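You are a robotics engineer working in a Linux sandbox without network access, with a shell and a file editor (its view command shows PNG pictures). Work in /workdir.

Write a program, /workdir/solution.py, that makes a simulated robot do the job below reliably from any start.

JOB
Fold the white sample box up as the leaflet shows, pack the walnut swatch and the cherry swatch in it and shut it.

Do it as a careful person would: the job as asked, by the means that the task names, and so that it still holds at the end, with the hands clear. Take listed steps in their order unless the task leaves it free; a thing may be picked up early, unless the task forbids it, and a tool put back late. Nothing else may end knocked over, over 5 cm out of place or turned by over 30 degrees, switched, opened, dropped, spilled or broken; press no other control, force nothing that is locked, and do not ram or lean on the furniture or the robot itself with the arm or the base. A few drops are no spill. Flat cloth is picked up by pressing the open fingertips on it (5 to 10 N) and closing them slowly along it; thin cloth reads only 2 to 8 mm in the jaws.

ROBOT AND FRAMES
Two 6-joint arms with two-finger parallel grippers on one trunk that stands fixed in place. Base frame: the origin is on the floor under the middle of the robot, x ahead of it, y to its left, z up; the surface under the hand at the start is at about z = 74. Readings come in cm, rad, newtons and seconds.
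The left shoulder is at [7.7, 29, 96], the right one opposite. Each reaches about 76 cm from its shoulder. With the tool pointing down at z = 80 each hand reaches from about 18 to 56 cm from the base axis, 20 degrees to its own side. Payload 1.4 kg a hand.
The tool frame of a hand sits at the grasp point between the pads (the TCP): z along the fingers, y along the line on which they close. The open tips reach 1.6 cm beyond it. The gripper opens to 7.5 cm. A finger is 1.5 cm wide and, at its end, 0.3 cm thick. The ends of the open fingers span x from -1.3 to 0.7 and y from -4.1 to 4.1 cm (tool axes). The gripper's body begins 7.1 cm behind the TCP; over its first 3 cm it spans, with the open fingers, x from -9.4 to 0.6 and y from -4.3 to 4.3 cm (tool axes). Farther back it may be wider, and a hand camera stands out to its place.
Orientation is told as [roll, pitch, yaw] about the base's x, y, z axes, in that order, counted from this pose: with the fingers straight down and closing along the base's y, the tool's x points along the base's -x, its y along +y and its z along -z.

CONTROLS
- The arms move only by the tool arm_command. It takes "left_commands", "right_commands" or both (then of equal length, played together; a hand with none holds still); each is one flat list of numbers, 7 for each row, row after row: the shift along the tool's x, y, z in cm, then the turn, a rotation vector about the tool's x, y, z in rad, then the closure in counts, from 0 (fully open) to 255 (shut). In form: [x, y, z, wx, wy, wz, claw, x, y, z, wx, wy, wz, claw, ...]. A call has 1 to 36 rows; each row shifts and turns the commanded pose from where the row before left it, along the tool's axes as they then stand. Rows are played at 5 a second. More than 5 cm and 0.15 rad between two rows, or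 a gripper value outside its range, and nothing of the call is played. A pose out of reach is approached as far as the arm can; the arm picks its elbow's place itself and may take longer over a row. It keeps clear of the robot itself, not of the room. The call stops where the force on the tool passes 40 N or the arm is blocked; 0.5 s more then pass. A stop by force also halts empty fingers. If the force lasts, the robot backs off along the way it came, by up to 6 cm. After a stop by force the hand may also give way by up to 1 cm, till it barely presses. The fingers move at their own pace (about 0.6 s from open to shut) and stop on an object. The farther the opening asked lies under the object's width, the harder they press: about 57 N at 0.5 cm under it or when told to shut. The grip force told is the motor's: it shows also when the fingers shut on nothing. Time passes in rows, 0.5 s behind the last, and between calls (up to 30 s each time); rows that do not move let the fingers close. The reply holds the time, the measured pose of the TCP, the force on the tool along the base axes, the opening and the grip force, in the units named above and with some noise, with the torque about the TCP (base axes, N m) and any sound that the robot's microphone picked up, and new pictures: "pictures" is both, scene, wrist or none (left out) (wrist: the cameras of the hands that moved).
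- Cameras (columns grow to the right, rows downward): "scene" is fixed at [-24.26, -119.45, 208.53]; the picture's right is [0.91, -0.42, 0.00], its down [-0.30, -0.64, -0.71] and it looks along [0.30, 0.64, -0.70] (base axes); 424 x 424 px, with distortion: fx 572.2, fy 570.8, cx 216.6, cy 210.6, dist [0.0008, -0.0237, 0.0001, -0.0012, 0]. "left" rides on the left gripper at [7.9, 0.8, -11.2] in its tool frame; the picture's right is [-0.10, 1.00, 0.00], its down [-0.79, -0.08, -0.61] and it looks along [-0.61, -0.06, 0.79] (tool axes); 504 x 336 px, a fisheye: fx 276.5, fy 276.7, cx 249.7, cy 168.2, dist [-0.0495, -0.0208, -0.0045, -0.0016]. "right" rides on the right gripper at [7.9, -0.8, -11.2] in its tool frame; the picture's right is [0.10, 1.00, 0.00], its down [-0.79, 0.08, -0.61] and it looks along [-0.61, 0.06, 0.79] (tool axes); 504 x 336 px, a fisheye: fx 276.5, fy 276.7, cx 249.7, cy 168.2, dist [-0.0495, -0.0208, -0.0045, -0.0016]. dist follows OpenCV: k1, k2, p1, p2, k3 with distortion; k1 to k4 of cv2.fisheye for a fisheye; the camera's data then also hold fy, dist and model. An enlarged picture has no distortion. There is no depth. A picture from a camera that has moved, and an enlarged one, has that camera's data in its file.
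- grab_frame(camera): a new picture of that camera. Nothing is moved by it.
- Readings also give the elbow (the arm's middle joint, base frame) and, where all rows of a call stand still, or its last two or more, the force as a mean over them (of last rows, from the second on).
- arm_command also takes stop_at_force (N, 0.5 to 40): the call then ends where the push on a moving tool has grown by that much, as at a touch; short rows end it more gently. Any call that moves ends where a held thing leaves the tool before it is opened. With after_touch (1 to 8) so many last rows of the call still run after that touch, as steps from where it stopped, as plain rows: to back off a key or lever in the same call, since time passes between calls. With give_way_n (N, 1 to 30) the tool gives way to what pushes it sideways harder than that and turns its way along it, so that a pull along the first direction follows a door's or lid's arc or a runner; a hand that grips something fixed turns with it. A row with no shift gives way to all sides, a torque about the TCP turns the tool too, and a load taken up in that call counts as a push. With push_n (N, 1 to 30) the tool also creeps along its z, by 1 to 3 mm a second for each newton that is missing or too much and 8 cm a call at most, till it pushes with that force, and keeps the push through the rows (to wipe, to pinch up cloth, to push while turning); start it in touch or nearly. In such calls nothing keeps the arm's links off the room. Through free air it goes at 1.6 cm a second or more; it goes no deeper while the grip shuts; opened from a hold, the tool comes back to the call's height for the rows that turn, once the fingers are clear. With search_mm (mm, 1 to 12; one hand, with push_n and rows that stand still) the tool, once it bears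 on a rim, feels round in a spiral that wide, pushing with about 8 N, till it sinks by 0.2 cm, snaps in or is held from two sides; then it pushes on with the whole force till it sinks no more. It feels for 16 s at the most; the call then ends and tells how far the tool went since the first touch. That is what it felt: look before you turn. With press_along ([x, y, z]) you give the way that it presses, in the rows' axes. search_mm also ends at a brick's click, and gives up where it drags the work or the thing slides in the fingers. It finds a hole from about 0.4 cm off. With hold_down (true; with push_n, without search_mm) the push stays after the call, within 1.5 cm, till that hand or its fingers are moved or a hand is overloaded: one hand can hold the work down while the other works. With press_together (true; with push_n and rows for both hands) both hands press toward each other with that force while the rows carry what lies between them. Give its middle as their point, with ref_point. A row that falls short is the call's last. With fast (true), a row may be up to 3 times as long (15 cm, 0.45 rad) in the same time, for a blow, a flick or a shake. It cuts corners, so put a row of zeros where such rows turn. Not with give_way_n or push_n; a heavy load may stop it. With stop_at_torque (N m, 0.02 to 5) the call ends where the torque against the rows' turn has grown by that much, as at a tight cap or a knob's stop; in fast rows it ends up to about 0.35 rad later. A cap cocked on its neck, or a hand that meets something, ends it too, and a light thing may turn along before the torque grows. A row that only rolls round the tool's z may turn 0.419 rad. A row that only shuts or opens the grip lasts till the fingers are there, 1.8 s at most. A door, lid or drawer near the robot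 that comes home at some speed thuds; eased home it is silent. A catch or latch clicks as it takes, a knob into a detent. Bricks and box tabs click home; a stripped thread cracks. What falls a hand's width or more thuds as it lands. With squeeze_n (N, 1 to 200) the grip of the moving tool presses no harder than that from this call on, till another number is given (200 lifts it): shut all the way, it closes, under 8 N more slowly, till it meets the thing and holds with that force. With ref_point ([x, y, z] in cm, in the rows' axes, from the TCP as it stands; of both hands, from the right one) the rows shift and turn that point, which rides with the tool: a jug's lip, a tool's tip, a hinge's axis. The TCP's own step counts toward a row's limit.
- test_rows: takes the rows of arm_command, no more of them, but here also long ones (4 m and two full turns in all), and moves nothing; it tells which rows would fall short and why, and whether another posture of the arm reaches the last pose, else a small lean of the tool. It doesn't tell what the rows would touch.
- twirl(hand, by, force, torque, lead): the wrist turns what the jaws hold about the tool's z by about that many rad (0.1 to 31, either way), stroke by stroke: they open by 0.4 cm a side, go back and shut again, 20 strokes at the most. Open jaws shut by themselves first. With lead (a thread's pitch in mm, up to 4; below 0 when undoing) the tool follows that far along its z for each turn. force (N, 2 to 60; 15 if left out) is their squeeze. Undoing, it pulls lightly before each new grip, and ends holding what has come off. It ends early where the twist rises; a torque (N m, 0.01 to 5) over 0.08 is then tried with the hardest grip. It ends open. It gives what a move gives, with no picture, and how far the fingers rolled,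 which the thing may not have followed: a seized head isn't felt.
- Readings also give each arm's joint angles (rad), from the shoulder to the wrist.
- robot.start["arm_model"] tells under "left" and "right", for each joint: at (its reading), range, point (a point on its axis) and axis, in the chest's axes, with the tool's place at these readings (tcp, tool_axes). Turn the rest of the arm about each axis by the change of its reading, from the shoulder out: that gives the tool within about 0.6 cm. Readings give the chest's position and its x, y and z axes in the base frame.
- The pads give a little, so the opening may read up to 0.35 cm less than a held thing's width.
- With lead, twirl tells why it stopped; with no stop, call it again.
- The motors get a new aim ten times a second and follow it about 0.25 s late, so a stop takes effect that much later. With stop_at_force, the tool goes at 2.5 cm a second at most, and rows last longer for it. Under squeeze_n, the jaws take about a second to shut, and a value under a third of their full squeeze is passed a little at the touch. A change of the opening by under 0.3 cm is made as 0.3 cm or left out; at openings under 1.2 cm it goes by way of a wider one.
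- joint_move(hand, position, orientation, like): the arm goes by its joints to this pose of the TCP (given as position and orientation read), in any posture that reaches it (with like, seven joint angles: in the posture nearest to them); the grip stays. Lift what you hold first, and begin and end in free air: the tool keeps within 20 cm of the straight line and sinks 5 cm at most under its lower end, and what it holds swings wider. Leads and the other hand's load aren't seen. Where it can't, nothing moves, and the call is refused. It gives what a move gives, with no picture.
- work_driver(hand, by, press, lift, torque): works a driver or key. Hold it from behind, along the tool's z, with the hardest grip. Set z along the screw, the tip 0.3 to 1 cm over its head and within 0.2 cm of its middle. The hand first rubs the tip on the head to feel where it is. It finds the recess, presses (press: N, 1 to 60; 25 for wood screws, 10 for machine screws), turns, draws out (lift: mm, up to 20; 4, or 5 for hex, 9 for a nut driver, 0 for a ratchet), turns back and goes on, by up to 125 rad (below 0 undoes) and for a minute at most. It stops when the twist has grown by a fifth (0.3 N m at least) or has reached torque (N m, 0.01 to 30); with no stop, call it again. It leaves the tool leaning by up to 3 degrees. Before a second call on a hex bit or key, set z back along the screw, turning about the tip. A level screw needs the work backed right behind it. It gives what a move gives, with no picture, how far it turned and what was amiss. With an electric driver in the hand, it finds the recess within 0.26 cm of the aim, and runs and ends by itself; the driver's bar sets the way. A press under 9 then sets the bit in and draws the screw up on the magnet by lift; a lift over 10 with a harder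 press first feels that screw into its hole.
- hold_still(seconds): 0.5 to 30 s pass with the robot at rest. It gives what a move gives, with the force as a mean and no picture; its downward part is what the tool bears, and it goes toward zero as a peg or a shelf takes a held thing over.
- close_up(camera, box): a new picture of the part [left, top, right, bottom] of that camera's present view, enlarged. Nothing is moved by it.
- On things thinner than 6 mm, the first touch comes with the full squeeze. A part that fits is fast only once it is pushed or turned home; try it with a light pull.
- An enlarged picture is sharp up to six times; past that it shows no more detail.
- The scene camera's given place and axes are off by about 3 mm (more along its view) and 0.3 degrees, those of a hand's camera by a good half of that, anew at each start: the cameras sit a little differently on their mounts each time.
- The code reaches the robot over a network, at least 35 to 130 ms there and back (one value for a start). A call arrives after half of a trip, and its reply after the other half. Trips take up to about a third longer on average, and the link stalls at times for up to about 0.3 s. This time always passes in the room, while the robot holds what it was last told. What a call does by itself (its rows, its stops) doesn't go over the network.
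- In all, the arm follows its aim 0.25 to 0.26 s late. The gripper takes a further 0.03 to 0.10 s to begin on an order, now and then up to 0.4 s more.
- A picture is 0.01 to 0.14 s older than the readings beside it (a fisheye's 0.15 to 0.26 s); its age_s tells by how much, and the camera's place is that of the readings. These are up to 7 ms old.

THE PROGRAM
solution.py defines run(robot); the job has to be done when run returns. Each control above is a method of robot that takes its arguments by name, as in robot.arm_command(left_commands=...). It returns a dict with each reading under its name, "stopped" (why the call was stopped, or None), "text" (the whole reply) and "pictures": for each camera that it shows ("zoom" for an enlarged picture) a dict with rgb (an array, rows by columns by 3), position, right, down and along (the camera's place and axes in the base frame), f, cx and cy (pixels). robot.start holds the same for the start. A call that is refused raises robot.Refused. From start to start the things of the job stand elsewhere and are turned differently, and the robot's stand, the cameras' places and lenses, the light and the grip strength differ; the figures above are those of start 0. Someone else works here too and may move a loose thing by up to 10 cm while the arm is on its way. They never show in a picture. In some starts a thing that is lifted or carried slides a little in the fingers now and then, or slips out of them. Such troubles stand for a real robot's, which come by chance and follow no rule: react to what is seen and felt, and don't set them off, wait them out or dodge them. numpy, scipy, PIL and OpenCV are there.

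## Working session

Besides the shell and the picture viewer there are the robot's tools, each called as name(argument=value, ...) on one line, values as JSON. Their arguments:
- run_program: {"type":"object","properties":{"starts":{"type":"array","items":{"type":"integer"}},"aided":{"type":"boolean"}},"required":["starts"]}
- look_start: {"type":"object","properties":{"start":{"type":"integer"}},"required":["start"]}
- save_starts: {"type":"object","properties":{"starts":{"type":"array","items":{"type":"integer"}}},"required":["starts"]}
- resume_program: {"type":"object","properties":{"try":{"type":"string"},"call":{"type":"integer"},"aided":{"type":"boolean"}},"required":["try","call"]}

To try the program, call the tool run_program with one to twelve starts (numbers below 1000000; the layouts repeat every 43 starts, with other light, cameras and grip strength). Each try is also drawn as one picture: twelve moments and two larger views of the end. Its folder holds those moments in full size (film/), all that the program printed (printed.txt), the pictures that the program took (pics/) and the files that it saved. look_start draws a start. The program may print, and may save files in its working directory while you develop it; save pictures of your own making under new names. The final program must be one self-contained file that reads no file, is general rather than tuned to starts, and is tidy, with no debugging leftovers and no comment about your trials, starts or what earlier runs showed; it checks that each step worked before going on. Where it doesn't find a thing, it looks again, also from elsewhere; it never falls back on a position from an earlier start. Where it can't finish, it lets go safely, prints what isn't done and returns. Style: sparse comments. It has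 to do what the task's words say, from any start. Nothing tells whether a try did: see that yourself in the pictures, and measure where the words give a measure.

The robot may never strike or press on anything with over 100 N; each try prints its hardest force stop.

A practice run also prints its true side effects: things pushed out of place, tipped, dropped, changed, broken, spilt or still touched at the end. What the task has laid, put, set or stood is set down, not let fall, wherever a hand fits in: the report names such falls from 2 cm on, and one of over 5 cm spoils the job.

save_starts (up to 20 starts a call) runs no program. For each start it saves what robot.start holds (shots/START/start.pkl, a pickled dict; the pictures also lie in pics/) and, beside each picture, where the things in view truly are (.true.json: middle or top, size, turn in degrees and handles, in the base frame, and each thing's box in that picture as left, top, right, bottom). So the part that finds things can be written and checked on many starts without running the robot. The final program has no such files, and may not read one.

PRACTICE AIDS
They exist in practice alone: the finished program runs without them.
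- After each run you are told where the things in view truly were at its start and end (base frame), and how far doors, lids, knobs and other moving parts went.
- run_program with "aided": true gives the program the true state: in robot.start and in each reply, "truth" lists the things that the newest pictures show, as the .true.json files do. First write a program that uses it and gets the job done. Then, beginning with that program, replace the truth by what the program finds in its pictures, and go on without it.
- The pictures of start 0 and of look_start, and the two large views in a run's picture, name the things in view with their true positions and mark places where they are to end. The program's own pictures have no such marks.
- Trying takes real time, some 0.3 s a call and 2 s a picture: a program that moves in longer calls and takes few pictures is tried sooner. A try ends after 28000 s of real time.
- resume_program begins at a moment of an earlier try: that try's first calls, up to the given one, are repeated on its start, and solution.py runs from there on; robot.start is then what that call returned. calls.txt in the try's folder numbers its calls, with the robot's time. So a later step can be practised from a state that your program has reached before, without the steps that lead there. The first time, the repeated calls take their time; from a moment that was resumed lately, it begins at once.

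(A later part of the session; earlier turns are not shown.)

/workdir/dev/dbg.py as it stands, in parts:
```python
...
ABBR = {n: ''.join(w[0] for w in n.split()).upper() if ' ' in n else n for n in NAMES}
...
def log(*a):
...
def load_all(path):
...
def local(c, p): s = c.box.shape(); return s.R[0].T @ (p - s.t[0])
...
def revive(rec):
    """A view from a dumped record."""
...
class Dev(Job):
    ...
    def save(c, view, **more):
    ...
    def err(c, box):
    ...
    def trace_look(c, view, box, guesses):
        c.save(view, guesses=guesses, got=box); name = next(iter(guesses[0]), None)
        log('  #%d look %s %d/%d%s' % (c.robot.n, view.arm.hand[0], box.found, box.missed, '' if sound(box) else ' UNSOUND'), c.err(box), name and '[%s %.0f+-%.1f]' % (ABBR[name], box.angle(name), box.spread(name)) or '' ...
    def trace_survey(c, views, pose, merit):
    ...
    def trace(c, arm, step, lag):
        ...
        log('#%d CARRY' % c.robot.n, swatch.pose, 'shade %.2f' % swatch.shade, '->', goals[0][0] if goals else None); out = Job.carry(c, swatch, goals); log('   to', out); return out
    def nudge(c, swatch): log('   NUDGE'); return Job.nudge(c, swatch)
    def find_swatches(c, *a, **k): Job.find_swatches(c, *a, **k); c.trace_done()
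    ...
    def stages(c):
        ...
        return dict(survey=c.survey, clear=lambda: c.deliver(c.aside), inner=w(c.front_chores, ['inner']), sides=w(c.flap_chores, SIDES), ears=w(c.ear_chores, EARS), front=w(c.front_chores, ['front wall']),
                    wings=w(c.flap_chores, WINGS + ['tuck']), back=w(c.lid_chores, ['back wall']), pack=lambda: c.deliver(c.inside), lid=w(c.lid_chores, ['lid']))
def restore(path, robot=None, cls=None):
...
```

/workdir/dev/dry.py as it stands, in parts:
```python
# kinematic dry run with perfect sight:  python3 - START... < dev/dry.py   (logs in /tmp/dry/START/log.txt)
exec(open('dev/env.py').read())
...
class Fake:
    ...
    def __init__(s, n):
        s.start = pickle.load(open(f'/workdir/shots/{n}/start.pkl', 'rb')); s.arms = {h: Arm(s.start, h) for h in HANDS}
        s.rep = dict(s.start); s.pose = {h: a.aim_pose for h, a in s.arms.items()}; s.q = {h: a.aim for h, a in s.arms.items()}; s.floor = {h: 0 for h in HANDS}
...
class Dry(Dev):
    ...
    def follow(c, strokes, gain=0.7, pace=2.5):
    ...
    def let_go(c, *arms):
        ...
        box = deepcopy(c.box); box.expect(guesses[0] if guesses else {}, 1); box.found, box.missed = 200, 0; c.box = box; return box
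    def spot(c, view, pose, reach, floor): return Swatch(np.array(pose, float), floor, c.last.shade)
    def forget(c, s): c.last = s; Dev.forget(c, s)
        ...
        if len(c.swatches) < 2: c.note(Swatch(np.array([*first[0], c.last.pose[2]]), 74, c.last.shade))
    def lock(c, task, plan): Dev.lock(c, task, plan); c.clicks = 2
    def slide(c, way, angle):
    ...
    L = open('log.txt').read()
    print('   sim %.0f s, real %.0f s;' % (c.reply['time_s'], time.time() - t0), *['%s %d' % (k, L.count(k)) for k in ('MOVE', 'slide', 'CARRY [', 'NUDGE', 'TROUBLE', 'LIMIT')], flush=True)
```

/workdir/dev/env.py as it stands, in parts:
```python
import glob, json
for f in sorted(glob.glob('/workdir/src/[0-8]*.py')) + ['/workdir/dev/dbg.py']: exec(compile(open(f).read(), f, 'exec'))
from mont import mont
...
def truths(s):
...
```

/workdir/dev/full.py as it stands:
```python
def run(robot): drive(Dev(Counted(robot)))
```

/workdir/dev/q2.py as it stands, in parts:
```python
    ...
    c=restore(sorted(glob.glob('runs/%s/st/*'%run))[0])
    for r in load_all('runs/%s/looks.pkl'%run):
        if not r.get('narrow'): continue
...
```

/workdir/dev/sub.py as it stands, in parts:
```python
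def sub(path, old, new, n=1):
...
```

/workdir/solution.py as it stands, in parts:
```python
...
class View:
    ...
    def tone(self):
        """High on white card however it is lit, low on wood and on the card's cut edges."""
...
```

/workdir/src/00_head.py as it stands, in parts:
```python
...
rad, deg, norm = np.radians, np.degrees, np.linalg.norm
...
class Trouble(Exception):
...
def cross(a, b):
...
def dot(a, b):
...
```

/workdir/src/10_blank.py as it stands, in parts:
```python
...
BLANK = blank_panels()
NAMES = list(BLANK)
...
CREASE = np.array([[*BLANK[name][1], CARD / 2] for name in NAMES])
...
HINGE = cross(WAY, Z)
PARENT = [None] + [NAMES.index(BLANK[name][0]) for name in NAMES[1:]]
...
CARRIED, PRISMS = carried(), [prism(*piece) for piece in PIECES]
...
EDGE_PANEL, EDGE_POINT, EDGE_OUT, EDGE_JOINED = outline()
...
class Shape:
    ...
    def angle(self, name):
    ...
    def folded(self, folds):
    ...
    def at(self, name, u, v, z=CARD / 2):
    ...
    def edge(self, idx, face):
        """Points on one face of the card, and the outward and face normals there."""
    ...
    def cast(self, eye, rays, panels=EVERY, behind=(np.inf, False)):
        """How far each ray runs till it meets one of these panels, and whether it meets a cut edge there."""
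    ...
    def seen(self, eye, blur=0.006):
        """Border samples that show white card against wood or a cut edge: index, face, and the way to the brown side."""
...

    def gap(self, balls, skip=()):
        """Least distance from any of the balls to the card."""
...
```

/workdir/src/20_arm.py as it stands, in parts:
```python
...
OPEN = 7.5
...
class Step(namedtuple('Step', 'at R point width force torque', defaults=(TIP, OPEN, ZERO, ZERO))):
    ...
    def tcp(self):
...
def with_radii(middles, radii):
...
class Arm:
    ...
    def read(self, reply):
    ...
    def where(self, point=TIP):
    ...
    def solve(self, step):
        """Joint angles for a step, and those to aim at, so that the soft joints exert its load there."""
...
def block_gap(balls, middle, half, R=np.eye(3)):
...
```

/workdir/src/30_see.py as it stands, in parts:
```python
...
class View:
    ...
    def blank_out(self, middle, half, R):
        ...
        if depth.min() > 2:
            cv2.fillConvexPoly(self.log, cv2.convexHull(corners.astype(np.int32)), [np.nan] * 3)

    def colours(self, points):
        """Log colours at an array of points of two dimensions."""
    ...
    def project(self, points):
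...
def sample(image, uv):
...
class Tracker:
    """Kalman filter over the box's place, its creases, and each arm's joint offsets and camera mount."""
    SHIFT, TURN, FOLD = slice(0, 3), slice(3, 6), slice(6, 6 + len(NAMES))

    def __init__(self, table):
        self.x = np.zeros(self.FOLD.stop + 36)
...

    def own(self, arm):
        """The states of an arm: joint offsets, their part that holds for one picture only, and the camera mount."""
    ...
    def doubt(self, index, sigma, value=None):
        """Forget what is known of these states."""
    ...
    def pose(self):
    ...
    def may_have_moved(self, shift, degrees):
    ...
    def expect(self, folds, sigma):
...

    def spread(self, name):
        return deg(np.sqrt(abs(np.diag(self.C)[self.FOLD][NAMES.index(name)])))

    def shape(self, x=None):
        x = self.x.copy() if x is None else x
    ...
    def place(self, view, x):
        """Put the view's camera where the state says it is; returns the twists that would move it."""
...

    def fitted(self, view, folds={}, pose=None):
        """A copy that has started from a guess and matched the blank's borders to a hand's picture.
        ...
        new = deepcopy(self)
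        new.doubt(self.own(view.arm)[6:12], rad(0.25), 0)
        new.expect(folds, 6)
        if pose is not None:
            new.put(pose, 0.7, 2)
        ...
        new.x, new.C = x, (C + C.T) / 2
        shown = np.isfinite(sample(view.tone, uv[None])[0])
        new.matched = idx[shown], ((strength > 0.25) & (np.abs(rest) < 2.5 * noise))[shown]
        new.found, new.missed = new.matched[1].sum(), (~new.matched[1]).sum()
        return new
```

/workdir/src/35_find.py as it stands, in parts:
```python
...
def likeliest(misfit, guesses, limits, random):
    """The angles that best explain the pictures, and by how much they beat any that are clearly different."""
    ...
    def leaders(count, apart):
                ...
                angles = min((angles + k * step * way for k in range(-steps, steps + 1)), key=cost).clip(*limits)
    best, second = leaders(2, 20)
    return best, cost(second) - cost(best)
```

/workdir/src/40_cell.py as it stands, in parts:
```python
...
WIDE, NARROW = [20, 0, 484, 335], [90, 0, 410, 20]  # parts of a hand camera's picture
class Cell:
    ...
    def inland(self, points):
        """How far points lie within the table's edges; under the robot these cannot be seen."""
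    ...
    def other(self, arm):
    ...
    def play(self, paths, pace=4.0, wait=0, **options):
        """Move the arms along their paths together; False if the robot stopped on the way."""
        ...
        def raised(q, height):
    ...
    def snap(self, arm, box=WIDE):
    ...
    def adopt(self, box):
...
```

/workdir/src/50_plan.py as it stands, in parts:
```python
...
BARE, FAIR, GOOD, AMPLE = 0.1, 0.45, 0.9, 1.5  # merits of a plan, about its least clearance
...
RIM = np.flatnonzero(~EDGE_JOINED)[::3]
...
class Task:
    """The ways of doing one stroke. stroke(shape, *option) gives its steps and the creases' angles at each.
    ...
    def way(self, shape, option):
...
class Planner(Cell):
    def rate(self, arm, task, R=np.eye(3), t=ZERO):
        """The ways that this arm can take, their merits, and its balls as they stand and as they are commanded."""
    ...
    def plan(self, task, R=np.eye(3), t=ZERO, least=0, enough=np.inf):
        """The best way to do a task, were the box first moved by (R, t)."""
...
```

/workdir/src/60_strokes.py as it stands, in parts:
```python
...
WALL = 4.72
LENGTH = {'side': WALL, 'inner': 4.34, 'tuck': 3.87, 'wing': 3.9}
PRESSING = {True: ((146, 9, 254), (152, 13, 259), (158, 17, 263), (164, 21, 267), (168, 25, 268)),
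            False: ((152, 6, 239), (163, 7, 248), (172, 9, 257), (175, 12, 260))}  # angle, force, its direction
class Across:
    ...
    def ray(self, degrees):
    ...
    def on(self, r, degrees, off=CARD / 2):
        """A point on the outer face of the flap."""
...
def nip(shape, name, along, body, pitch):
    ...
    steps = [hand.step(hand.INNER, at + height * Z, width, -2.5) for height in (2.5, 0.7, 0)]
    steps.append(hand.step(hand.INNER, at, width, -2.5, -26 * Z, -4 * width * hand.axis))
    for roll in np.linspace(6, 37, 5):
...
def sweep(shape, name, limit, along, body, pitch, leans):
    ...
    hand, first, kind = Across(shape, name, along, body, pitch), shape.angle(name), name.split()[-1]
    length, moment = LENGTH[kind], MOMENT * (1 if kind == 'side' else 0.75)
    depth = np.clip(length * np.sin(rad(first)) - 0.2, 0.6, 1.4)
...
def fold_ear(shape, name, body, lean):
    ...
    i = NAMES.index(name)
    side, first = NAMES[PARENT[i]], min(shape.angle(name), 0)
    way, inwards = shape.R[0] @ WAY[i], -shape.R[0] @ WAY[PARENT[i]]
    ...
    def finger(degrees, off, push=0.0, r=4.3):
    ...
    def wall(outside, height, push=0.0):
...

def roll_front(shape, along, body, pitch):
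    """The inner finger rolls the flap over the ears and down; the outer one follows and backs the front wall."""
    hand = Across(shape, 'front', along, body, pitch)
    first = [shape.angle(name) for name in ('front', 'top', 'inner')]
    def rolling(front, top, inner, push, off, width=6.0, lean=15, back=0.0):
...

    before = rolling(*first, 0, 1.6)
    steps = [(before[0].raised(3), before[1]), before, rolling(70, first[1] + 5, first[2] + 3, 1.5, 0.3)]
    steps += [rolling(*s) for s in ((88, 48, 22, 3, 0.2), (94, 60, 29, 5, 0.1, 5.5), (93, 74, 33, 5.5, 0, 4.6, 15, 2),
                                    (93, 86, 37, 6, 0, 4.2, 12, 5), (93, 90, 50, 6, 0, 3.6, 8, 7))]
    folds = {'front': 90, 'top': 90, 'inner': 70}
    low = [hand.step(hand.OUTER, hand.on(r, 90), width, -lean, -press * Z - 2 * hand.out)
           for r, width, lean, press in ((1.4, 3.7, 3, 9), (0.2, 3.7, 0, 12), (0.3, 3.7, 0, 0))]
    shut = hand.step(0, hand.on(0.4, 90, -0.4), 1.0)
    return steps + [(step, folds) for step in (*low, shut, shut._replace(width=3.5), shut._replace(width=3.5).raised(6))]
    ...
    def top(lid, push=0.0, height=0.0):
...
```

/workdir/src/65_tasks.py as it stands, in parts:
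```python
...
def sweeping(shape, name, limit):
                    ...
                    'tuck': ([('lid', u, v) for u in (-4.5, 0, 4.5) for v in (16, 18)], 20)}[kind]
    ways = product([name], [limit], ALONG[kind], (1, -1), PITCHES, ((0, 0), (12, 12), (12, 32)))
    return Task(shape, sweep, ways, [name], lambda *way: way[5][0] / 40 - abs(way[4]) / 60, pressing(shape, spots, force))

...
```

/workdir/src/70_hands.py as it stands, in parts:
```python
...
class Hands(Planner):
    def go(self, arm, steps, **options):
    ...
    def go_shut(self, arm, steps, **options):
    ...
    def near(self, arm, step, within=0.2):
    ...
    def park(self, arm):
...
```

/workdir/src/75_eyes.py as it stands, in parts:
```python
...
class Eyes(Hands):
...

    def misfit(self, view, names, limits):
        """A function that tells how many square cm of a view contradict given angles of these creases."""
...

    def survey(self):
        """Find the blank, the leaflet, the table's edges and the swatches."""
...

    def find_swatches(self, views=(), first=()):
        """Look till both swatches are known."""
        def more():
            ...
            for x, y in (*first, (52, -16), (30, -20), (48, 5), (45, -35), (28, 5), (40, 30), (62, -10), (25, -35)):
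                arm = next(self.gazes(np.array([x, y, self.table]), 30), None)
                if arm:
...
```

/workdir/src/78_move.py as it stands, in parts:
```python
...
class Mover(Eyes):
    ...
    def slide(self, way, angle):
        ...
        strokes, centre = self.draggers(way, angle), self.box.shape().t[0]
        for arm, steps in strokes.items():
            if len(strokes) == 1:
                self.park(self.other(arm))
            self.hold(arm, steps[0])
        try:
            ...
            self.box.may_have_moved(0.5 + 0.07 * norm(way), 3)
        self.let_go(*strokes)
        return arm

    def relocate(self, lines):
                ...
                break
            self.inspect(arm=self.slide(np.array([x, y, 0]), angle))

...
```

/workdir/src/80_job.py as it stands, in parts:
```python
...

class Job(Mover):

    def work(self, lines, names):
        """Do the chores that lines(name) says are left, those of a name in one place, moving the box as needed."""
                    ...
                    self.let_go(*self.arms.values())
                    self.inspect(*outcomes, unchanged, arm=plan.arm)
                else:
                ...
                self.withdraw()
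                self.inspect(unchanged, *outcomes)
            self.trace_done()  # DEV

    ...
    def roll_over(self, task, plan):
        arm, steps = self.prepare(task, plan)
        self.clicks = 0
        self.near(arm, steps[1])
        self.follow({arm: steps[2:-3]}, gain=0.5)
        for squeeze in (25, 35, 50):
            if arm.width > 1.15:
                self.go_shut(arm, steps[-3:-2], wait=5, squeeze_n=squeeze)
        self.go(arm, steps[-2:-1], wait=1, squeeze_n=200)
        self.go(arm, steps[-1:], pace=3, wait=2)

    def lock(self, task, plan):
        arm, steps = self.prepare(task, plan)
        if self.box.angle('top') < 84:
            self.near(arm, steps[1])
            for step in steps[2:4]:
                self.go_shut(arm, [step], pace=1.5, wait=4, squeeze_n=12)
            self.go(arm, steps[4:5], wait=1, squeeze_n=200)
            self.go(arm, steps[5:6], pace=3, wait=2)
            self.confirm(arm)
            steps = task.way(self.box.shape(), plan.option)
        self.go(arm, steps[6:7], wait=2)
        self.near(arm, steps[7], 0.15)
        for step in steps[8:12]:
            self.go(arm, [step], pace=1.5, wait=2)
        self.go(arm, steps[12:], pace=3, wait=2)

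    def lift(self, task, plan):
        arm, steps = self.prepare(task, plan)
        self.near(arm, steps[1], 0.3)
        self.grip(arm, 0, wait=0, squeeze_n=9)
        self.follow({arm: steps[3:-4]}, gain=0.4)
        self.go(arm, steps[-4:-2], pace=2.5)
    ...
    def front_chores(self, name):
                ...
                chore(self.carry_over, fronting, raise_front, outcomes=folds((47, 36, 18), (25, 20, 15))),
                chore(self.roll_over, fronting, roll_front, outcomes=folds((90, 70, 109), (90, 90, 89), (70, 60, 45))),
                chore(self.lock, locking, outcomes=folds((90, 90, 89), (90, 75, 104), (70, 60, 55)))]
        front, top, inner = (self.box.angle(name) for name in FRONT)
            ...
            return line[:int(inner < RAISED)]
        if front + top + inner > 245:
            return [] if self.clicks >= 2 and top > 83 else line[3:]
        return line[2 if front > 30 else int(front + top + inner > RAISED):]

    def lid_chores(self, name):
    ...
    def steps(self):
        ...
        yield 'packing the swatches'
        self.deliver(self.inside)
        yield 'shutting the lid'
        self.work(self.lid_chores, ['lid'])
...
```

```bash
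cd /workdir && cat dev/sub.py && cp -r src old/src_v5 && python3 - <<'EOF'
exec(open('dev/sub.py').read())
# --- tracker: keep the per-picture offsets for the second picture of a pose
sub('src/30_see.py', """        new.doubt(self.own(view.arm)[6:12], rad(0.25), 0)
        new.expect(folds, 6)
""", """        if not np.array_equal(view.q, self.last):
            new.doubt(self.own(view.arm)[6:12], rad(0.25), 0)
        new.expect(folds, sigma)
        new.last = view.q
""")
sub('src/30_see.py', "def fitted(self, view, folds={}, pose=None):", "def fitted(self, view, folds={}, pose=None, sigma=6):")
sub('src/30_see.py', """    SHIFT, TURN, FOLD = slice(0, 3), slice(3, 6), slice(6, 6 + len(NAMES))
""", """    SHIFT, TURN, FOLD = slice(0, 3), slice(3, 6), slice(6, 6 + len(NAMES))
    last = None  # the joint angles of the last picture
""")
sub('src/30_see.py', """        shown = np.isfinite(sample(view.tone, uv[None])[0])
        new.matched = idx[shown], ((strength > 0.25) & (np.abs(rest) < 2.5 * noise))[shown]
        new.found, new.missed = new.matched[1].sum(), (~new.matched[1]).sum()
        return new
""", """        matched = ((strength > 0.25) & (np.abs(rest) < 2.5 * noise))[np.isfinite(sample(view.tone, uv[None])[0])]
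        new.found, new.missed = matched.sum(), (~matched).sum()
        return new
""")
sub('src/30_see.py', """    def spread(self, name):
        return deg(np.sqrt(abs(np.diag(self.C)[self.FOLD][NAMES.index(name)])))

""", "")
sub('src/35_find.py', """    best, second = leaders(2, 20)
    return best, cost(second) - cost(best)
""", """    best = leaders(1, 0)[0]
    rivals = [tried[key] for key in tried if abs(key[0] - best[0]) > 9 or abs(sum(key) - best.sum()) > 30]
    return best, min(rivals) - cost(best)
""")
sub('src/10_blank.py', """    def gap(self, balls, skip=()):""", """    def insight(self, eye, names):
        \"\"\"How well the angles of these creases can be read from a place.\"\"\"
        idx, face, brown = self.seen(eye, 0.008)
        points, worths = self.edge(idx, face)[0], []
        for i in map(NAMES.index, names):
            swing = cross(self.R[i] @ HINGE[i], points - self.R[i] @ CREASE[i] - self.t[i])
            worths.append(np.log(20 + dot(swing, brown) ** 2 @ CARRIED[i, EDGE_PANEL[idx]]))
        return np.mean(worths) if names else 0

    def gap(self, balls, skip=()):""")
s = open('src/75_eyes.py').read()
a, b = s.index('    def misfit(self'), s.index('    def survey(self')
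s = s[:a] + '''    def misfit(self, view, box, names, limits):
        """A function that tells how many square cm of a view contradict given angles of these creases."""
        box.place(view, box.x)
        shape, eye, moving = box.shape(), view.eye, CARRIED[[NAMES.index(name) for name in names]].any(0)
        rim = np.flatnonzero(moving[EDGE_PANEL])[::4]
        swept = np.vstack([shape.folded(dict(zip(names, angles))).edge(rim, 0 * rim)[0]
                           for angles in self.random.uniform(*limits, (60, len(names)))])
        within = np.zeros(view.tone.shape, np.uint8)
        cv2.fillConvexPoly(within, cv2.convexHull(view.project(swept)[0].clip(-999, 1999).astype(np.int32)), 1)
        pixels = np.argwhere(cv2.dilate(within, np.ones((9, 9))) & np.isfinite(view.tone))
        chosen = tuple(self.random.permutation(pixels)[:9000].T)
        rays = view.rays[chosen] @ view.M.T
        area = (view.project(swept.mean(0))[1] / view.f) ** 2 * max(len(pixels) / 9000, 1)
        faces = view.colours(shape.edge(RIM, 0 * RIM)[0][None] * 0.8 + 0.2 * shape.t[0])[0]
        card, wood = np.nanpercentile(faces[:, 2] - faces[:, 0], 60), self.wood(view) @ [-1, 0, 1]
        brown = np.nan_to_num((card - view.tone) / max(card - wood, 0.15))
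        brown = np.clip(1.6 * brown + cv2.morphologyEx(brown, cv2.MORPH_TOPHAT, np.ones((5, 5))) - 0.55, 0, 1)[chosen]
        ground = eye + rays * ((self.table - eye[2]) / np.minimum(rays[:, 2], -0.01))[:, None]
        leaflet = block_gap(with_radii(np.linspace(ground, (ground + eye) / 2, 8, axis=1), 0), *self.things['leaflet'])
        bare = (1 - brown) * (self.inland(ground) > 1) * (ground[:, 0] > 19) * (leaflet > 1.5)
        still = shape.cast(eye, rays, ~moving)
        for swatch in self.swatches:
            ends = np.linspace(ground, ground - 2.5 * rays / rays[:, 2:], 5, axis=1)
            known = block_gap(with_radii(ends, 0), *swatch.block) > 0.3
            still, bare = (np.where(known, still[0], np.inf), still[1]), bare * known

        def misfit(angles):
            first, cut = shape.folded(dict(zip(names, angles))).cast(eye, rays, moving, still)
            return area * np.where(np.isinf(first), bare, np.abs(cut - brown)).sum()
        return misfit

    def confirm(self, arm):
        """Check from where a hand is that the box still stands as planned with."""
        before = self.box.pose
        self.box.may_have_moved(0.3, 1)
        box = self.look(arm)
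        if norm((self.box.pose - before) * [1, 1, 0.2]) > 2 or box.missed > max(box.found, 30) and not self.fresh:
            raise Trouble('the box is not where it was')

    def gazes(self, target, names=(), distance=27):
        """Bring a camera to one place after the other from which it sees a point and these creases; yields its arm."""
        shape, tried = self.box.shape(), []
        task = Task(shape, gaze, product([target], distance + np.array([0, -5, 5]), range(-120, 121, 30), (0, 15, 30, 45)))
        eyes = task.steps.tcp[:, 0] + task.steps.R[:, 0] @ [7.9, 0, -11.2]
        merits = [shape.insight(eye, names) - abs(far - distance) / 8 - lean / 60
                  for eye, (_, far, _, lean) in zip(eyes, task.options)]
        for _ in range(3):
            choices = []
            for arm in self.arms.values():
                good, room, _ = self.rate(arm, task)
                for i in good[room > GOOD]:
                    step, = task.way(shape, task.options[i])
                    cost = 0.4 * norm(arm.solve(step)[0] - arm.q) + sum(max(0, 3 - norm(eyes[i] - eyes[j]) / 6) for j in tried)
                    choices.append((cost - merits[i], arm, step, i))
            if choices:
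                _, arm, step, i = min(choices, key=lambda choice: choice[0])
                tried.append(i)
                self.let_go(*self.arms.values())
                self.park(self.other(arm))
                with suppress(Trouble):
                    self.reach(arm, step, wait=2)
                yield arm

    def locate(self, arm):
        """Find the box again: from where a hand is, else from better places."""
        self.box.may_have_moved(0.4, 1.5)
        box, self.fresh = self.look(arm), False
        if box.found < max(60, 2.5 * box.missed):
            self.inspect({'back': self.box.angle('back')})

    def inspect(self, *guesses):
        """Find out where the box is and how some creases stand, from as many places as it takes."""
        names, misfits, self.fresh = list(guesses[0]), [], False
        limits = np.array([(-50, 112) if 'ear' in name else (0, 120 if name == 'inner' else 110) for name in names]).T
        starts = np.array([[folds[name] for name in names] for folds in guesses])
        self.box.expect(guesses[0], 6)
        self.box.may_have_moved(0.4, 1.5)
        shape = self.box.shape()
        middle = np.mean([shape.at(name, *np.mean(BLANK[name][3][0], 0)) for name in names], 0)
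        for arm in self.gazes(0.75 * middle + 0.25 * shape.t[0], names):
            box, view = self.look(arm, *guesses), self.snap(arm, NARROW)
            misfit = self.misfit(view, box.fitted(view), names, limits)
            angles, margin = likeliest(lambda some: sum(f(some) for f in (misfit, *misfits)), starts, limits, self.random)
            box = box.fitted(view, dict(zip(names, angles)), sigma=3)
            self.trace_inspect(view, box, guesses, angles, margin)  # DEV
            if sound(box):
                self.adopt(box)
                misfits.append(misfit)
                if margin > 1:
                    break
        if not misfits:
            raise Trouble('the box cannot be made out')
        self.fresh = True

''' + s[b:]
s = s.replace("arm = next(self.gazes(np.array([x, y, self.table]), 30), None)", "arm = next(self.gazes(np.array([x, y, self.table]), distance=30), None)")
open('src/75_eyes.py', 'w').write(s)
sub('src/78_move.py', "self.inspect(arm=self.slide(np.array([x, y, 0]), angle))", "self.locate(self.slide(np.array([x, y, 0]), angle))")
sub('src/80_job.py', "self.inspect(*outcomes, unchanged, arm=plan.arm)", "self.inspect(*outcomes, unchanged)")
EOF
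grep -n "outcomes = pending" -B3 -A8 src/80_job.py
```

```text
def sub(path, old, new, n=1):
    path = '/workdir/' + path; s = open(path).read(); assert s.count(old) == n, (path, old, s.count(old)); open(path, 'w').write(s.replace(old, new))
21-                    shape = shape.folded(outcomes[0])
22-            name = next((name for name in tasks if self.ease(tasks[name], BARE if name == begun else FAIR)), None)
23-            begun = name or next(iter(tasks))
24:            do, _, outcomes = pending[name][0] if name else (None, None, [{}])
25-            tries[begun, do] += 1
26-            if tries[begun, do] > 5:
27-                raise Trouble(f'the {begun} would not stay folded' if name else f'the {begun} is out of reach')
28-            unchanged = {crease: self.box.angle(crease) for crease in outcomes[0]}
29-            try:
30-                if name:
31-                    task = tasks[name][0]
32-                    task.liking += self.random.normal(0, 0.1 * (tries[name, do] - 1), len(task.liking))
```

```bash
cd /workdir && python3 - <<'EOF'
exec(open('dev/sub.py').read())
sub('src/75_eyes.py', """        for swatch in self.swatches:
            ends = np.linspace(ground, ground - 2.5 * rays / rays[:, 2:], 5, axis=1)
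            known = block_gap(with_radii(ends, 0), *swatch.block) > 0.3
            still, bare = (np.where(known, still[0], np.inf), still[1]), bare * known
""", "")
sub('src/75_eyes.py', """        box.place(view, box.x)
        shape, eye, moving""", """        box.place(view, box.x)
        for swatch in self.swatches:
            view.blank_out(*swatch.block)
        shape, eye, moving""")
sub('src/30_see.py', """            cv2.fillConvexPoly(self.log, cv2.convexHull(corners.astype(np.int32)), [np.nan] * 3)
""", """            for image in (self.log, self.tone):
                cv2.fillConvexPoly(image, cv2.convexHull(corners.astype(np.int32)), [np.nan] * 3)
""")
sub('src/75_eyes.py', """    def locate(self, arm):
        \"\"\"Find the box again: from where a hand is, else from better places.\"\"\"
        self.box.may_have_moved(0.4, 1.5)
        box, self.fresh = self.look(arm), False
        if box.found < max(60, 2.5 * box.missed):
            self.inspect({'back': self.box.angle('back')})
""", """    def locate(self, arm=None):
        \"\"\"Find the box again: from where a hand is, else from better places.\"\"\"
        self.box.may_have_moved(0.4, 1.5)
        self.fresh = False
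        if not arm or (box := self.look(arm)).found < max(60, 2.5 * box.missed):
            if not any(sound(self.look(arm)) for arm in self.gazes(self.box.shape().t[0])):
                raise Trouble('the box cannot be made out')
            self.fresh = True
""")
sub('src/80_job.py', "                self.inspect(unchanged, *outcomes)\n", """                if name:
                    self.inspect(unchanged, *outcomes)
                else:
                    self.locate()
""")
# strokes
sub('src/60_strokes.py', "PRESSING = {True: ((146, 9, 254), (152, 13, 259), (158, 17, 263), (164, 21, 267), (168, 25, 268)),",
    "PRESSING = {True: ((146, 8, 243), (152, 13, 248), (158, 17, 253), (164, 21, 257), (168, 25, 261)),")
sub('src/60_strokes.py', "MOMENT * (1 if kind == 'side' else 0.75)", "MOMENT * (0.88 if kind == 'side' else 0.75)")
sub('src/60_strokes.py', "-26 * Z, -4 * width", "-23 * Z, -4 * width")
sub('src/60_strokes.py', "side, first = NAMES[PARENT[i]], min(shape.angle(name), 0)", "side, first = NAMES[PARENT[i]], -42")
sub('src/65_tasks.py', "((0, 0), (12, 12), (12, 32)))", "((12, 12), (12, 32), (24, 24)))")
sub('src/65_tasks.py', "lambda *way: way[5][0] / 40 - abs(way[4]) / 60,", "lambda *way: -abs(way[4]) / 50 - way[5][0] / 200,")
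sub('src/60_strokes.py', '''    """The inner finger rolls the flap over the ears and down; the outer one follows and backs the front wall."""''',
 '''    """The inner finger rolls the flap over the ears and down; the outer one follows and backs the front wall.
    A flap that is curled already is first stood up by the outer finger."""''')
sub('src/60_strokes.py', """    before = rolling(*first, 0, 1.6)
    steps = [(before[0].raised(3), before[1]), before, rolling(70, first[1] + 5, first[2] + 3, 1.5, 0.3)]
    steps += [rolling(*s) for s in ((88, 48, 22, 3, 0.2), (94, 60, 29, 5, 0.1, 5.5), (93, 74, 33, 5.5, 0, 4.6, 15, 2),
                                    (93, 86, 37, 6, 0, 4.2, 12, 5), (93, 90, 50, 6, 0, 3.6, 8, 7))]
""", """    def standing(f, push, away=0.0):
        front = first[0] + f * (92 - first[0])
        at = hand.on(WALL, front) - np.clip(WALL * np.sin(rad(front)) - 0.4, 0.3, 1.3) * hand.ray(max(front, 65))
        return hand.step(hand.OUTER, at + away * hand.out, OPEN, -25, push * hand.ray(front + 90)), {'front': front}

    if curled(shape):
        steps = [standing(0, 0, 1.6), standing(0.1, 1), standing(0.4, 2.5), standing(0.7, 3), standing(1, 4)]
    else:
        steps = [rolling(*first, 0, 1.6), rolling(70, first[1] + 5, first[2] + 3, 1.5, 0.3), rolling(88, 48, 22, 3, 0.2),
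                 rolling(94, 60, 29, 5, 0.1, 5.5), rolling(93, 74, 33, 5.5, 0, 4.6, 15, 2)]
    steps = [(steps[0][0].raised(3), steps[0][1]), *steps]
    steps += [rolling(93, 86, 37, 6, 0, 4.2, 12, 5), rolling(93, 90, 50, 6, 0, 3.6, 8, 7)]
""")
sub('src/60_strokes.py', "def roll_front(", """def curled(shape):
    return shape.angle('top') + shape.angle('inner') > 88


def roll_front(""")
sub('src/60_strokes.py', "shut = hand.step(0, hand.on(0.4, 90, -0.4), 1.0)", "shut = hand.step(0, hand.on(0.75, 90, -0.4), 1.0)")
sub('src/60_strokes.py', """    \"\"\"A light pinch works the tabs down into their slots, and a push on the wall's top drives them home.\"\"\"""",
 """    \"\"\"A light pinch works the tabs down into their slots, and a push on the wall's top drives them home.\"\"\"""")
sub('src/80_job.py', """        self.clicks = 0
        self.near(arm, steps[1])
        self.follow({arm: steps[2:-3]}, gain=0.5)
        for squeeze in (25, 35, 50):
            if arm.width > 1.15:
                self.go_shut(arm, steps[-3:-2], wait=5, squeeze_n=squeeze)
        self.go(arm, steps[-2:-1], wait=1, squeeze_n=200)
""", """        self.clicks = self.drives = 0
        self.near(arm, steps[1])
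        self.follow({arm: steps[2:-3]}, gain=0.5)
        for squeeze in (25, 35, 45, 55):
            if arm.width > 1.15:
                self.go_shut(arm, steps[-3:-2], wait=5, squeeze_n=squeeze)
        for squeeze, push in ((12, 14), (6, 10)):
            self.go_shut(arm, [steps[-3]._replace(force=-push * Z)], pace=1.5, wait=4, squeeze_n=squeeze)
        self.go(arm, steps[-2:-1], wait=1, squeeze_n=200)
""")
s = open('src/80_job.py').read()
a, b = s.index('    def lock(self'), s.index('    def lift(self')
s = s[:a] + '''    def lock(self, task, plan):
        arm, steps = self.prepare(task, plan)
        self.near(arm, steps[1])
        self.go_shut(arm, steps[2:3], pace=1.5, wait=4, squeeze_n=12)
        shift = (arm.where(steps[2].point) - steps[2].at) * [1, 1, 0]
        steps = [step._replace(at=step.at + shift) for step in steps]
        self.go_shut(arm, steps[3:4], pace=1.5, wait=4, squeeze_n=12)
        self.go(arm, steps[4:5], wait=1, squeeze_n=200)
        self.go(arm, steps[5:7], pace=3, wait=2)
        self.near(arm, steps[7], 0.12)
        error = arm.aim + arm.offset - arm.solve(steps[7])[0]
        for step in steps[8:12]:
            self.play({arm: [(arm.solve(step)[1] + error, 0)]}, pace=1.5, wait=2)
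            self.trace(arm, step, step.at - arm.where(step.point))  # DEV
            if arm.adrift or arm.where()[2] < self.table + WALL - 0.8:
                break
        else:
            self.drives += 1
        self.go(arm, steps[12:], pace=3, wait=2)

''' + s[b:]
s = s.replace("""        if front + top + inner > 245:
            return [] if self.clicks >= 2 and top > 83 else line[3:]
        return line[2 if front > 30 else int(front + top + inner > RAISED):]
""", """        if front > 75:
            return [] if self.drives > (0 if self.clicks >= 2 else 2) else line[3:]
        return line[2 if front > 30 or curled(self.box.shape()) else int(front + top + inner > RAISED):]
""")
s = s.replace("outcomes=folds((90, 70, 109), (90, 90, 89), (70, 60, 45))", "outcomes=folds((90, 79, 100), (51, 52, 61), (47, 36, 18))")
s = s.replace("outcomes=folds((90, 90, 89), (90, 75, 104), (70, 60, 55))", "outcomes=folds((90, 88, 91), (51, 52, 61))")
s = s.replace("class Job(Mover):\n", "class Job(Mover):\n    drives = 0  # how often the rolled wall has been driven down\n")
open('src/80_job.py', 'w').write(s)
sub('dev/dbg.py', """c.err(box), name and '[%s %.0f+-%.1f]' % (ABBR[name], box.angle(name), box.spread(name)) or '')""", """c.err(box))
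    def trace_inspect(c, view, box, guesses, angles, margin):
        c.save(view, guesses=guesses, got=box, narrow=True); names = list(guesses[0])
        log('  #%d NARROW %d/%d%s m%.1f' % (c.robot.n, box.found, box.missed, '' if sound(box) else ' UNSOUND', margin), ABBR[names[0]], angles.round(), np.round([box.angle(n) for n in names]), 'true', np.round([c.T.get(n, np.nan) for n in names]), 'eye', local(c, view.eye).round())""")
sub('dev/dry.py', """    def spot(c, view""", """    def inspect(c, *guesses):
        shape = c.box.shape(); names = list(guesses[0]); c.box.expect(guesses[0], 1); shape = c.box.shape()
        middle = np.mean([shape.at(name, *np.mean(BLANK[name][3][0], 0)) for name in names], 0)
        if not next(c.gazes(0.75 * middle + 0.25 * shape.t[0], names), None): log('NO GAZE')
    def spot(c, view""")
sub('dev/dry.py', "Dev.lock(c, task, plan); c.clicks = 2", "Dev.lock(c, task, plan); c.clicks = 2; c.drives = 1")
sub('dev/dry.py', "'TROUBLE', 'LIMIT')", "'TROUBLE', 'LIMIT', 'NO GAZE')")
EOF
export OMP_NUM_THREADS=1 OPENBLAS_NUM_THREADS=1
(python3 - 11 1 < dev/dry.py &  python3 - 4 2 < dev/dry.py; wait) 2>&1 | tail -20
```

```text
4 finished
   sim 695 s, real 100 s; MOVE 4 slide 4 CARRY [ 4 NUDGE 0 TROUBLE 0 LIMIT 0 NO GAZE 0
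11 finished
   sim 748 s, real 120 s; MOVE 4 slide 4 CARRY [ 4 NUDGE 0 TROUBLE 0 LIMIT 1 NO GAZE 0
2 finished
   sim 732 s, real 113 s; MOVE 4 slide 4 CARRY [ 4 NUDGE 0 TROUBLE 0 LIMIT 0 NO GAZE 0
1 finished
   sim 738 s, real 125 s; MOVE 4 slide 4 CARRY [ 5 NUDGE 0 TROUBLE 0 LIMIT 0 NO GAZE 0
```

```bash
cd /workdir && grep -B3 LIMIT /tmp/dry/11/log.txt | cut -c1-200; ls dev; cat dev/p4.py 2>/dev/null | head -40
```

```text
== sides (real 2 s, cpu 2 s)
#30 MOVE [41.9 12.7 -3. ] -> [ 37.   6. -30.]
  #30 slide [-4.9 -6.7  0. ] -27
   !! #42 arm_command LIMIT left [0.06 0.86 1.39 0.89 1.57 2.1 ]
M.pkl
dbg.py
dry.py
dryfrom.py
e1.py
e2.py
env.py
f1.py
f2.py
f3.py
f4.py
full.py
geo.pkl
lk.py
lk2.py
p1.py
p2.py
p3.py
p4.py
q1.py
q2.py
sub.py
exec(open('dev/env.py').read())
import warnings; warnings.simplefilter('ignore')
G={}; ims=[]
for s in range(40):
    st_=pickle.load(open(f'shots/{s}/start.pkl','rb')); T=truths(s); b=T['white sample box']
    vs=[View(st_['pictures']['scene'],[])]; hs=[View(unfish(st_['pictures'][h]),[]) for h in HANDS]
    S=Shape(turn(Z,b['yaw']),np.array([*b['centre'][:2],74]),np.zeros(len(NAMES)))
    lp,m=search(vs+hs,leaflet_rim(74),paler,np.array([*(S.t[0,:2]+[26,4]),0.]),20,30,0.4,lambda g:S.gap(with_radii(g[:,None]+74*Z,0))>2.5)
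    lp,m=search(vs,leaflet_rim(74),paler,lp,3,6,0.2)
    hull=table_outline(vs+hs,S)
    P=hull[0]; near=P[:,0].min(); right=P[:,1].min()
    G[s]=dict(leaflet=lp,near=near,right=right)
    print(s,lp.round(1),'%.2f'%m,near,right)
    im=vs[0].rgb[...,::-1].copy(); pts,_=leaflet_rim(74)(None,None)
    for p in vs[0].project(pts@turn(Z,lp[2]).T+[*lp[:2],0])[0]: cv2.circle(im,tuple(p.astype(int)),2,(255,0,0),-1)
    cv2.polylines(im,[vs[0].project(np.c_[P,np.full(len(P),74)])[0].astype(np.int32)],True,(0,255,0),2)
    ims.append(cv2.resize(im,(200,200),interpolation=cv2.INTER_AREA))
cv2.imwrite('view/o.png',np.vstack([np.hstack(ims[i:i+8]) for i in range(0,40,8)]))
pickle.dump(G,open('dev/geo.pkl','wb'))
```

```bash
cd /workdir && python3 - <<'EOF'
exec(open('dev/sub.py').read())
sub('src/78_move.py', """        self.let_go(*strokes)
        return arm""", """        for arm, steps in strokes.items():
            arm.holding = steps[-1]
        self.let_go(*strokes)
        return arm""")
EOF
cat > dev/s1.py <<'EOF'
# survey on recorded views: python3 - RUN... < dev/s1.py
exec(open('dev/env.py').read())
import warnings; warnings.simplefilter('ignore')
class Rob:
    Refused = KeyError
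    def __init__(s, n): s.start = pickle.load(open(f'/workdir/shots/{n}/start.pkl', 'rb')); s.n = 0
class Rep(Dev):
    dump = False
    def reach(c, *a, **k): pass
    def park(c, *a): pass
    def snap(c, arm, box=WIDE):
        r = c.recs.pop(0); v = revive(r); v.rec = r; v.arm = c.arms[v.arm.hand]; c.box.place(v, c.box.x); return v
    def gazes(c, *a, **k): return iter(())
    def trace_spot(c, view, pose, merit):
        t = min((t for k, t in c.TT.items() if 'swatch' in k), key=lambda t: norm(t['centre'][:2] - pose[:2])); print('   spot', pose, '%.2f' % merit, t['name'][:3], np.array(t['centre'][:2]) - pose[:2])
    def trace_survey(c, views, pose, merit):
        print('   box', c.box.pose, c.TT['white sample box']['centre'], c.TT['white sample box']['yaw'], 'leaflet', pose, '%.2f' % merit, GEO[c.n0]['leaflet'], 'table', c.top[0].min(0), c.top[0].max(0))
    def trace_done(c): pass
GEO = pickle.load(open('dev/geo.pkl', 'rb'))
for run in sys.argv[1:]:
    n = int(run.split('start')[1]); c = Rep(Rob(n)); c.n0 = n; c.TT = truths(n); print(run); t0 = time.time()
    c.recs = [r for r in load_all('runs/%s/looks.pkl' % run) if r.get('survey')]
    try: c.survey()
    except Exception as e: print('   ', repr(e))
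    print('   shades', [(s.pose.round(), round(float(s.shade), 2)) for s in c.swatches], '%.0f s' % (time.time() - t0))
EOF
export OMP_NUM_THREADS=1 OPENBLAS_NUM_THREADS=1
(python3 - 063_start1 063_start14 063_start3 063_start34 063_start38 < dev/s1.py > /tmp/a1 2>&1 &  python3 - 063_start9 064_start1 064_start2 064_start4 064_start11 < dev/s1.py > /tmp/a2 2>&1; wait); cat /tmp/a1 /tmp/a2
```

```text
063_start1
Traceback (most recent call last):
  File "<stdin>", line 22, in <module>
  File "/workdir/dev/dbg.py", line 33, in load_all
    with open(path, 'rb') as f:
         ~~~~^^^^^^^^^^^^
FileNotFoundError: [Errno 2] No such file or directory: 'runs/063_start1/looks.pkl'
063_start9
Traceback (most recent call last):
  File "<stdin>", line 22, in <module>
  File "/workdir/dev/dbg.py", line 33, in load_all
    with open(path, 'rb') as f:
         ~~~~^^^^^^^^^^^^
FileNotFoundError: [Errno 2] No such file or directory: 'runs/063_start9/looks.pkl'
```

```bash
cd /workdir && ls runs/063_start1 runs/063_start1/pics | head -30; export OMP_NUM_THREADS=1 OPENBLAS_NUM_THREADS=1
(python3 - 064_start1 064_start2 < dev/s1.py > /tmp/a1 2>&1 &  python3 - 064_start4 064_start11 < dev/s1.py > /tmp/a2 2>&1; wait); cat /tmp/a1 /tmp/a2
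```

```text
runs/063_start1:
calls.txt
film
film.png
log.txt
pics
printed.txt
solution.py
survey.pkl

runs/063_start1/pics:
000_left.json
000_left.png
000_right.json
000_right.png
000_scene.json
000_scene.png
002_zoom.json
002_zoom.png
004_zoom.json
004_zoom.png
007_zoom.json
007_zoom.png
009_zoom.json
009_zoom.png
012_zoom.json
012_zoom.png
014_zoom.json
014_zoom.png
019_zoom.json
064_start1
   box [37.1  28.33 27.03] [37.0, 28.5, 74.1] 27.0 leaflet [60.58 23.   13.51] 0.85 [60.58 25.25 13.51] table [ 14. -41.] [89. 75.]
   spot [ 24.19   6.79 -38.41] 0.97 che [-0.19  0.01]
   spot [ 22.58 -15.42 -49.67] 0.84 wal [-0.08  0.02]
   shades [(array([ 24.,   7., -38.]), 0.44), (array([ 23., -15., -50.]), 0.1)] 31 s
064_start2
   box [ 41.77   9.7  -30.12] [41.0, 10.6, 74.1] -29.0 leaflet [ 68.17  15.   -12.88] 0.81 [ 68.25  15.6  -12.09] table [ 20. -52.] [89. 75.]
   spot [ 34.23 -27.19   8.09] 0.97 wal [-0.43  0.69]
   spot [ 38.19 -15.19 -32.63] 0.97 che [-0.89  0.79]
   shades [(array([ 34., -27.,   8.]), 0.19), (array([ 38., -15., -33.]), 0.42)] 21 s
064_start4
   box [31.46  4.17 -7.73] [31.6, 4.3, 74.1] -8.0 leaflet [54.58 27.    0.  ] 0.80 [54.18 26.88  0.79] table [ 15. -51.] [88. 75.]
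   spot [ 57.4  -11.04  71.9 ] 0.91 che [0.3  0.34]
   spot [ 24.62 -22.77 -11.55] 0.84 wal [0.18 0.07]
   shades [(array([ 57., -11.,  72.]), 0.33), (array([ 25., -23., -12.]), 0.13)] 28 s
064_start11
   box [41.8  12.08 -3.01] [41.9, 12.7, 74.1] -3.0 leaflet [66.58 29.    5.97] 0.72 [66.9  29.28  5.97] table [ 25. -51.] [89. 75.]
   spot [ 36.79 -26.   -38.41] 0.94 wal [0.51 0.3 ]
   spot [  58.5   -21.23 -104.25] 0.64 che [0.3  0.53]
   shades [(array([ 37., -26., -38.]), 0.21), (array([  58.,  -21., -104.]), 0.21)] 23 s
```

```bash
cd /workdir && python3 - <<'EOF'
exec(open('dev/env.py').read())
print(Counter(k for n in range(40) for k in truths(n) if 'sample box' not in k))
exec(open('dev/sub.py').read())
sub('src/80_job.py', """        self.deliver(self.inside)
""", """        self.review()
        self.deliver(self.inside)
""")
sub('src/75_eyes.py', """    def find_swatches(self""", """    def review(self):
        \"\"\"Look at each swatch from close by, so that their shades compare.\"\"\"
        for swatch in list(self.swatches):
            self.forget(swatch)
            self.find_swatches(first=[swatch.pose[:2]])

    def find_swatches(self""")
sub('dev/dbg.py', "pack=lambda: c.deliver(c.inside)", "pack=lambda: (c.review(), c.deliver(c.inside))")
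sub('dev/dbg.py', """    def nudge(c""", """    def note(c, swatch): log('   note', swatch.pose, 'shade %.2f' % swatch.shade); Job.note(c, swatch)
    def nudge(c""")
EOF
sh mk.sh dev/full.py
```

```text
Counter({'walnut swatch': 40, 'cherry swatch': 40, 'leaflet': 2})
```

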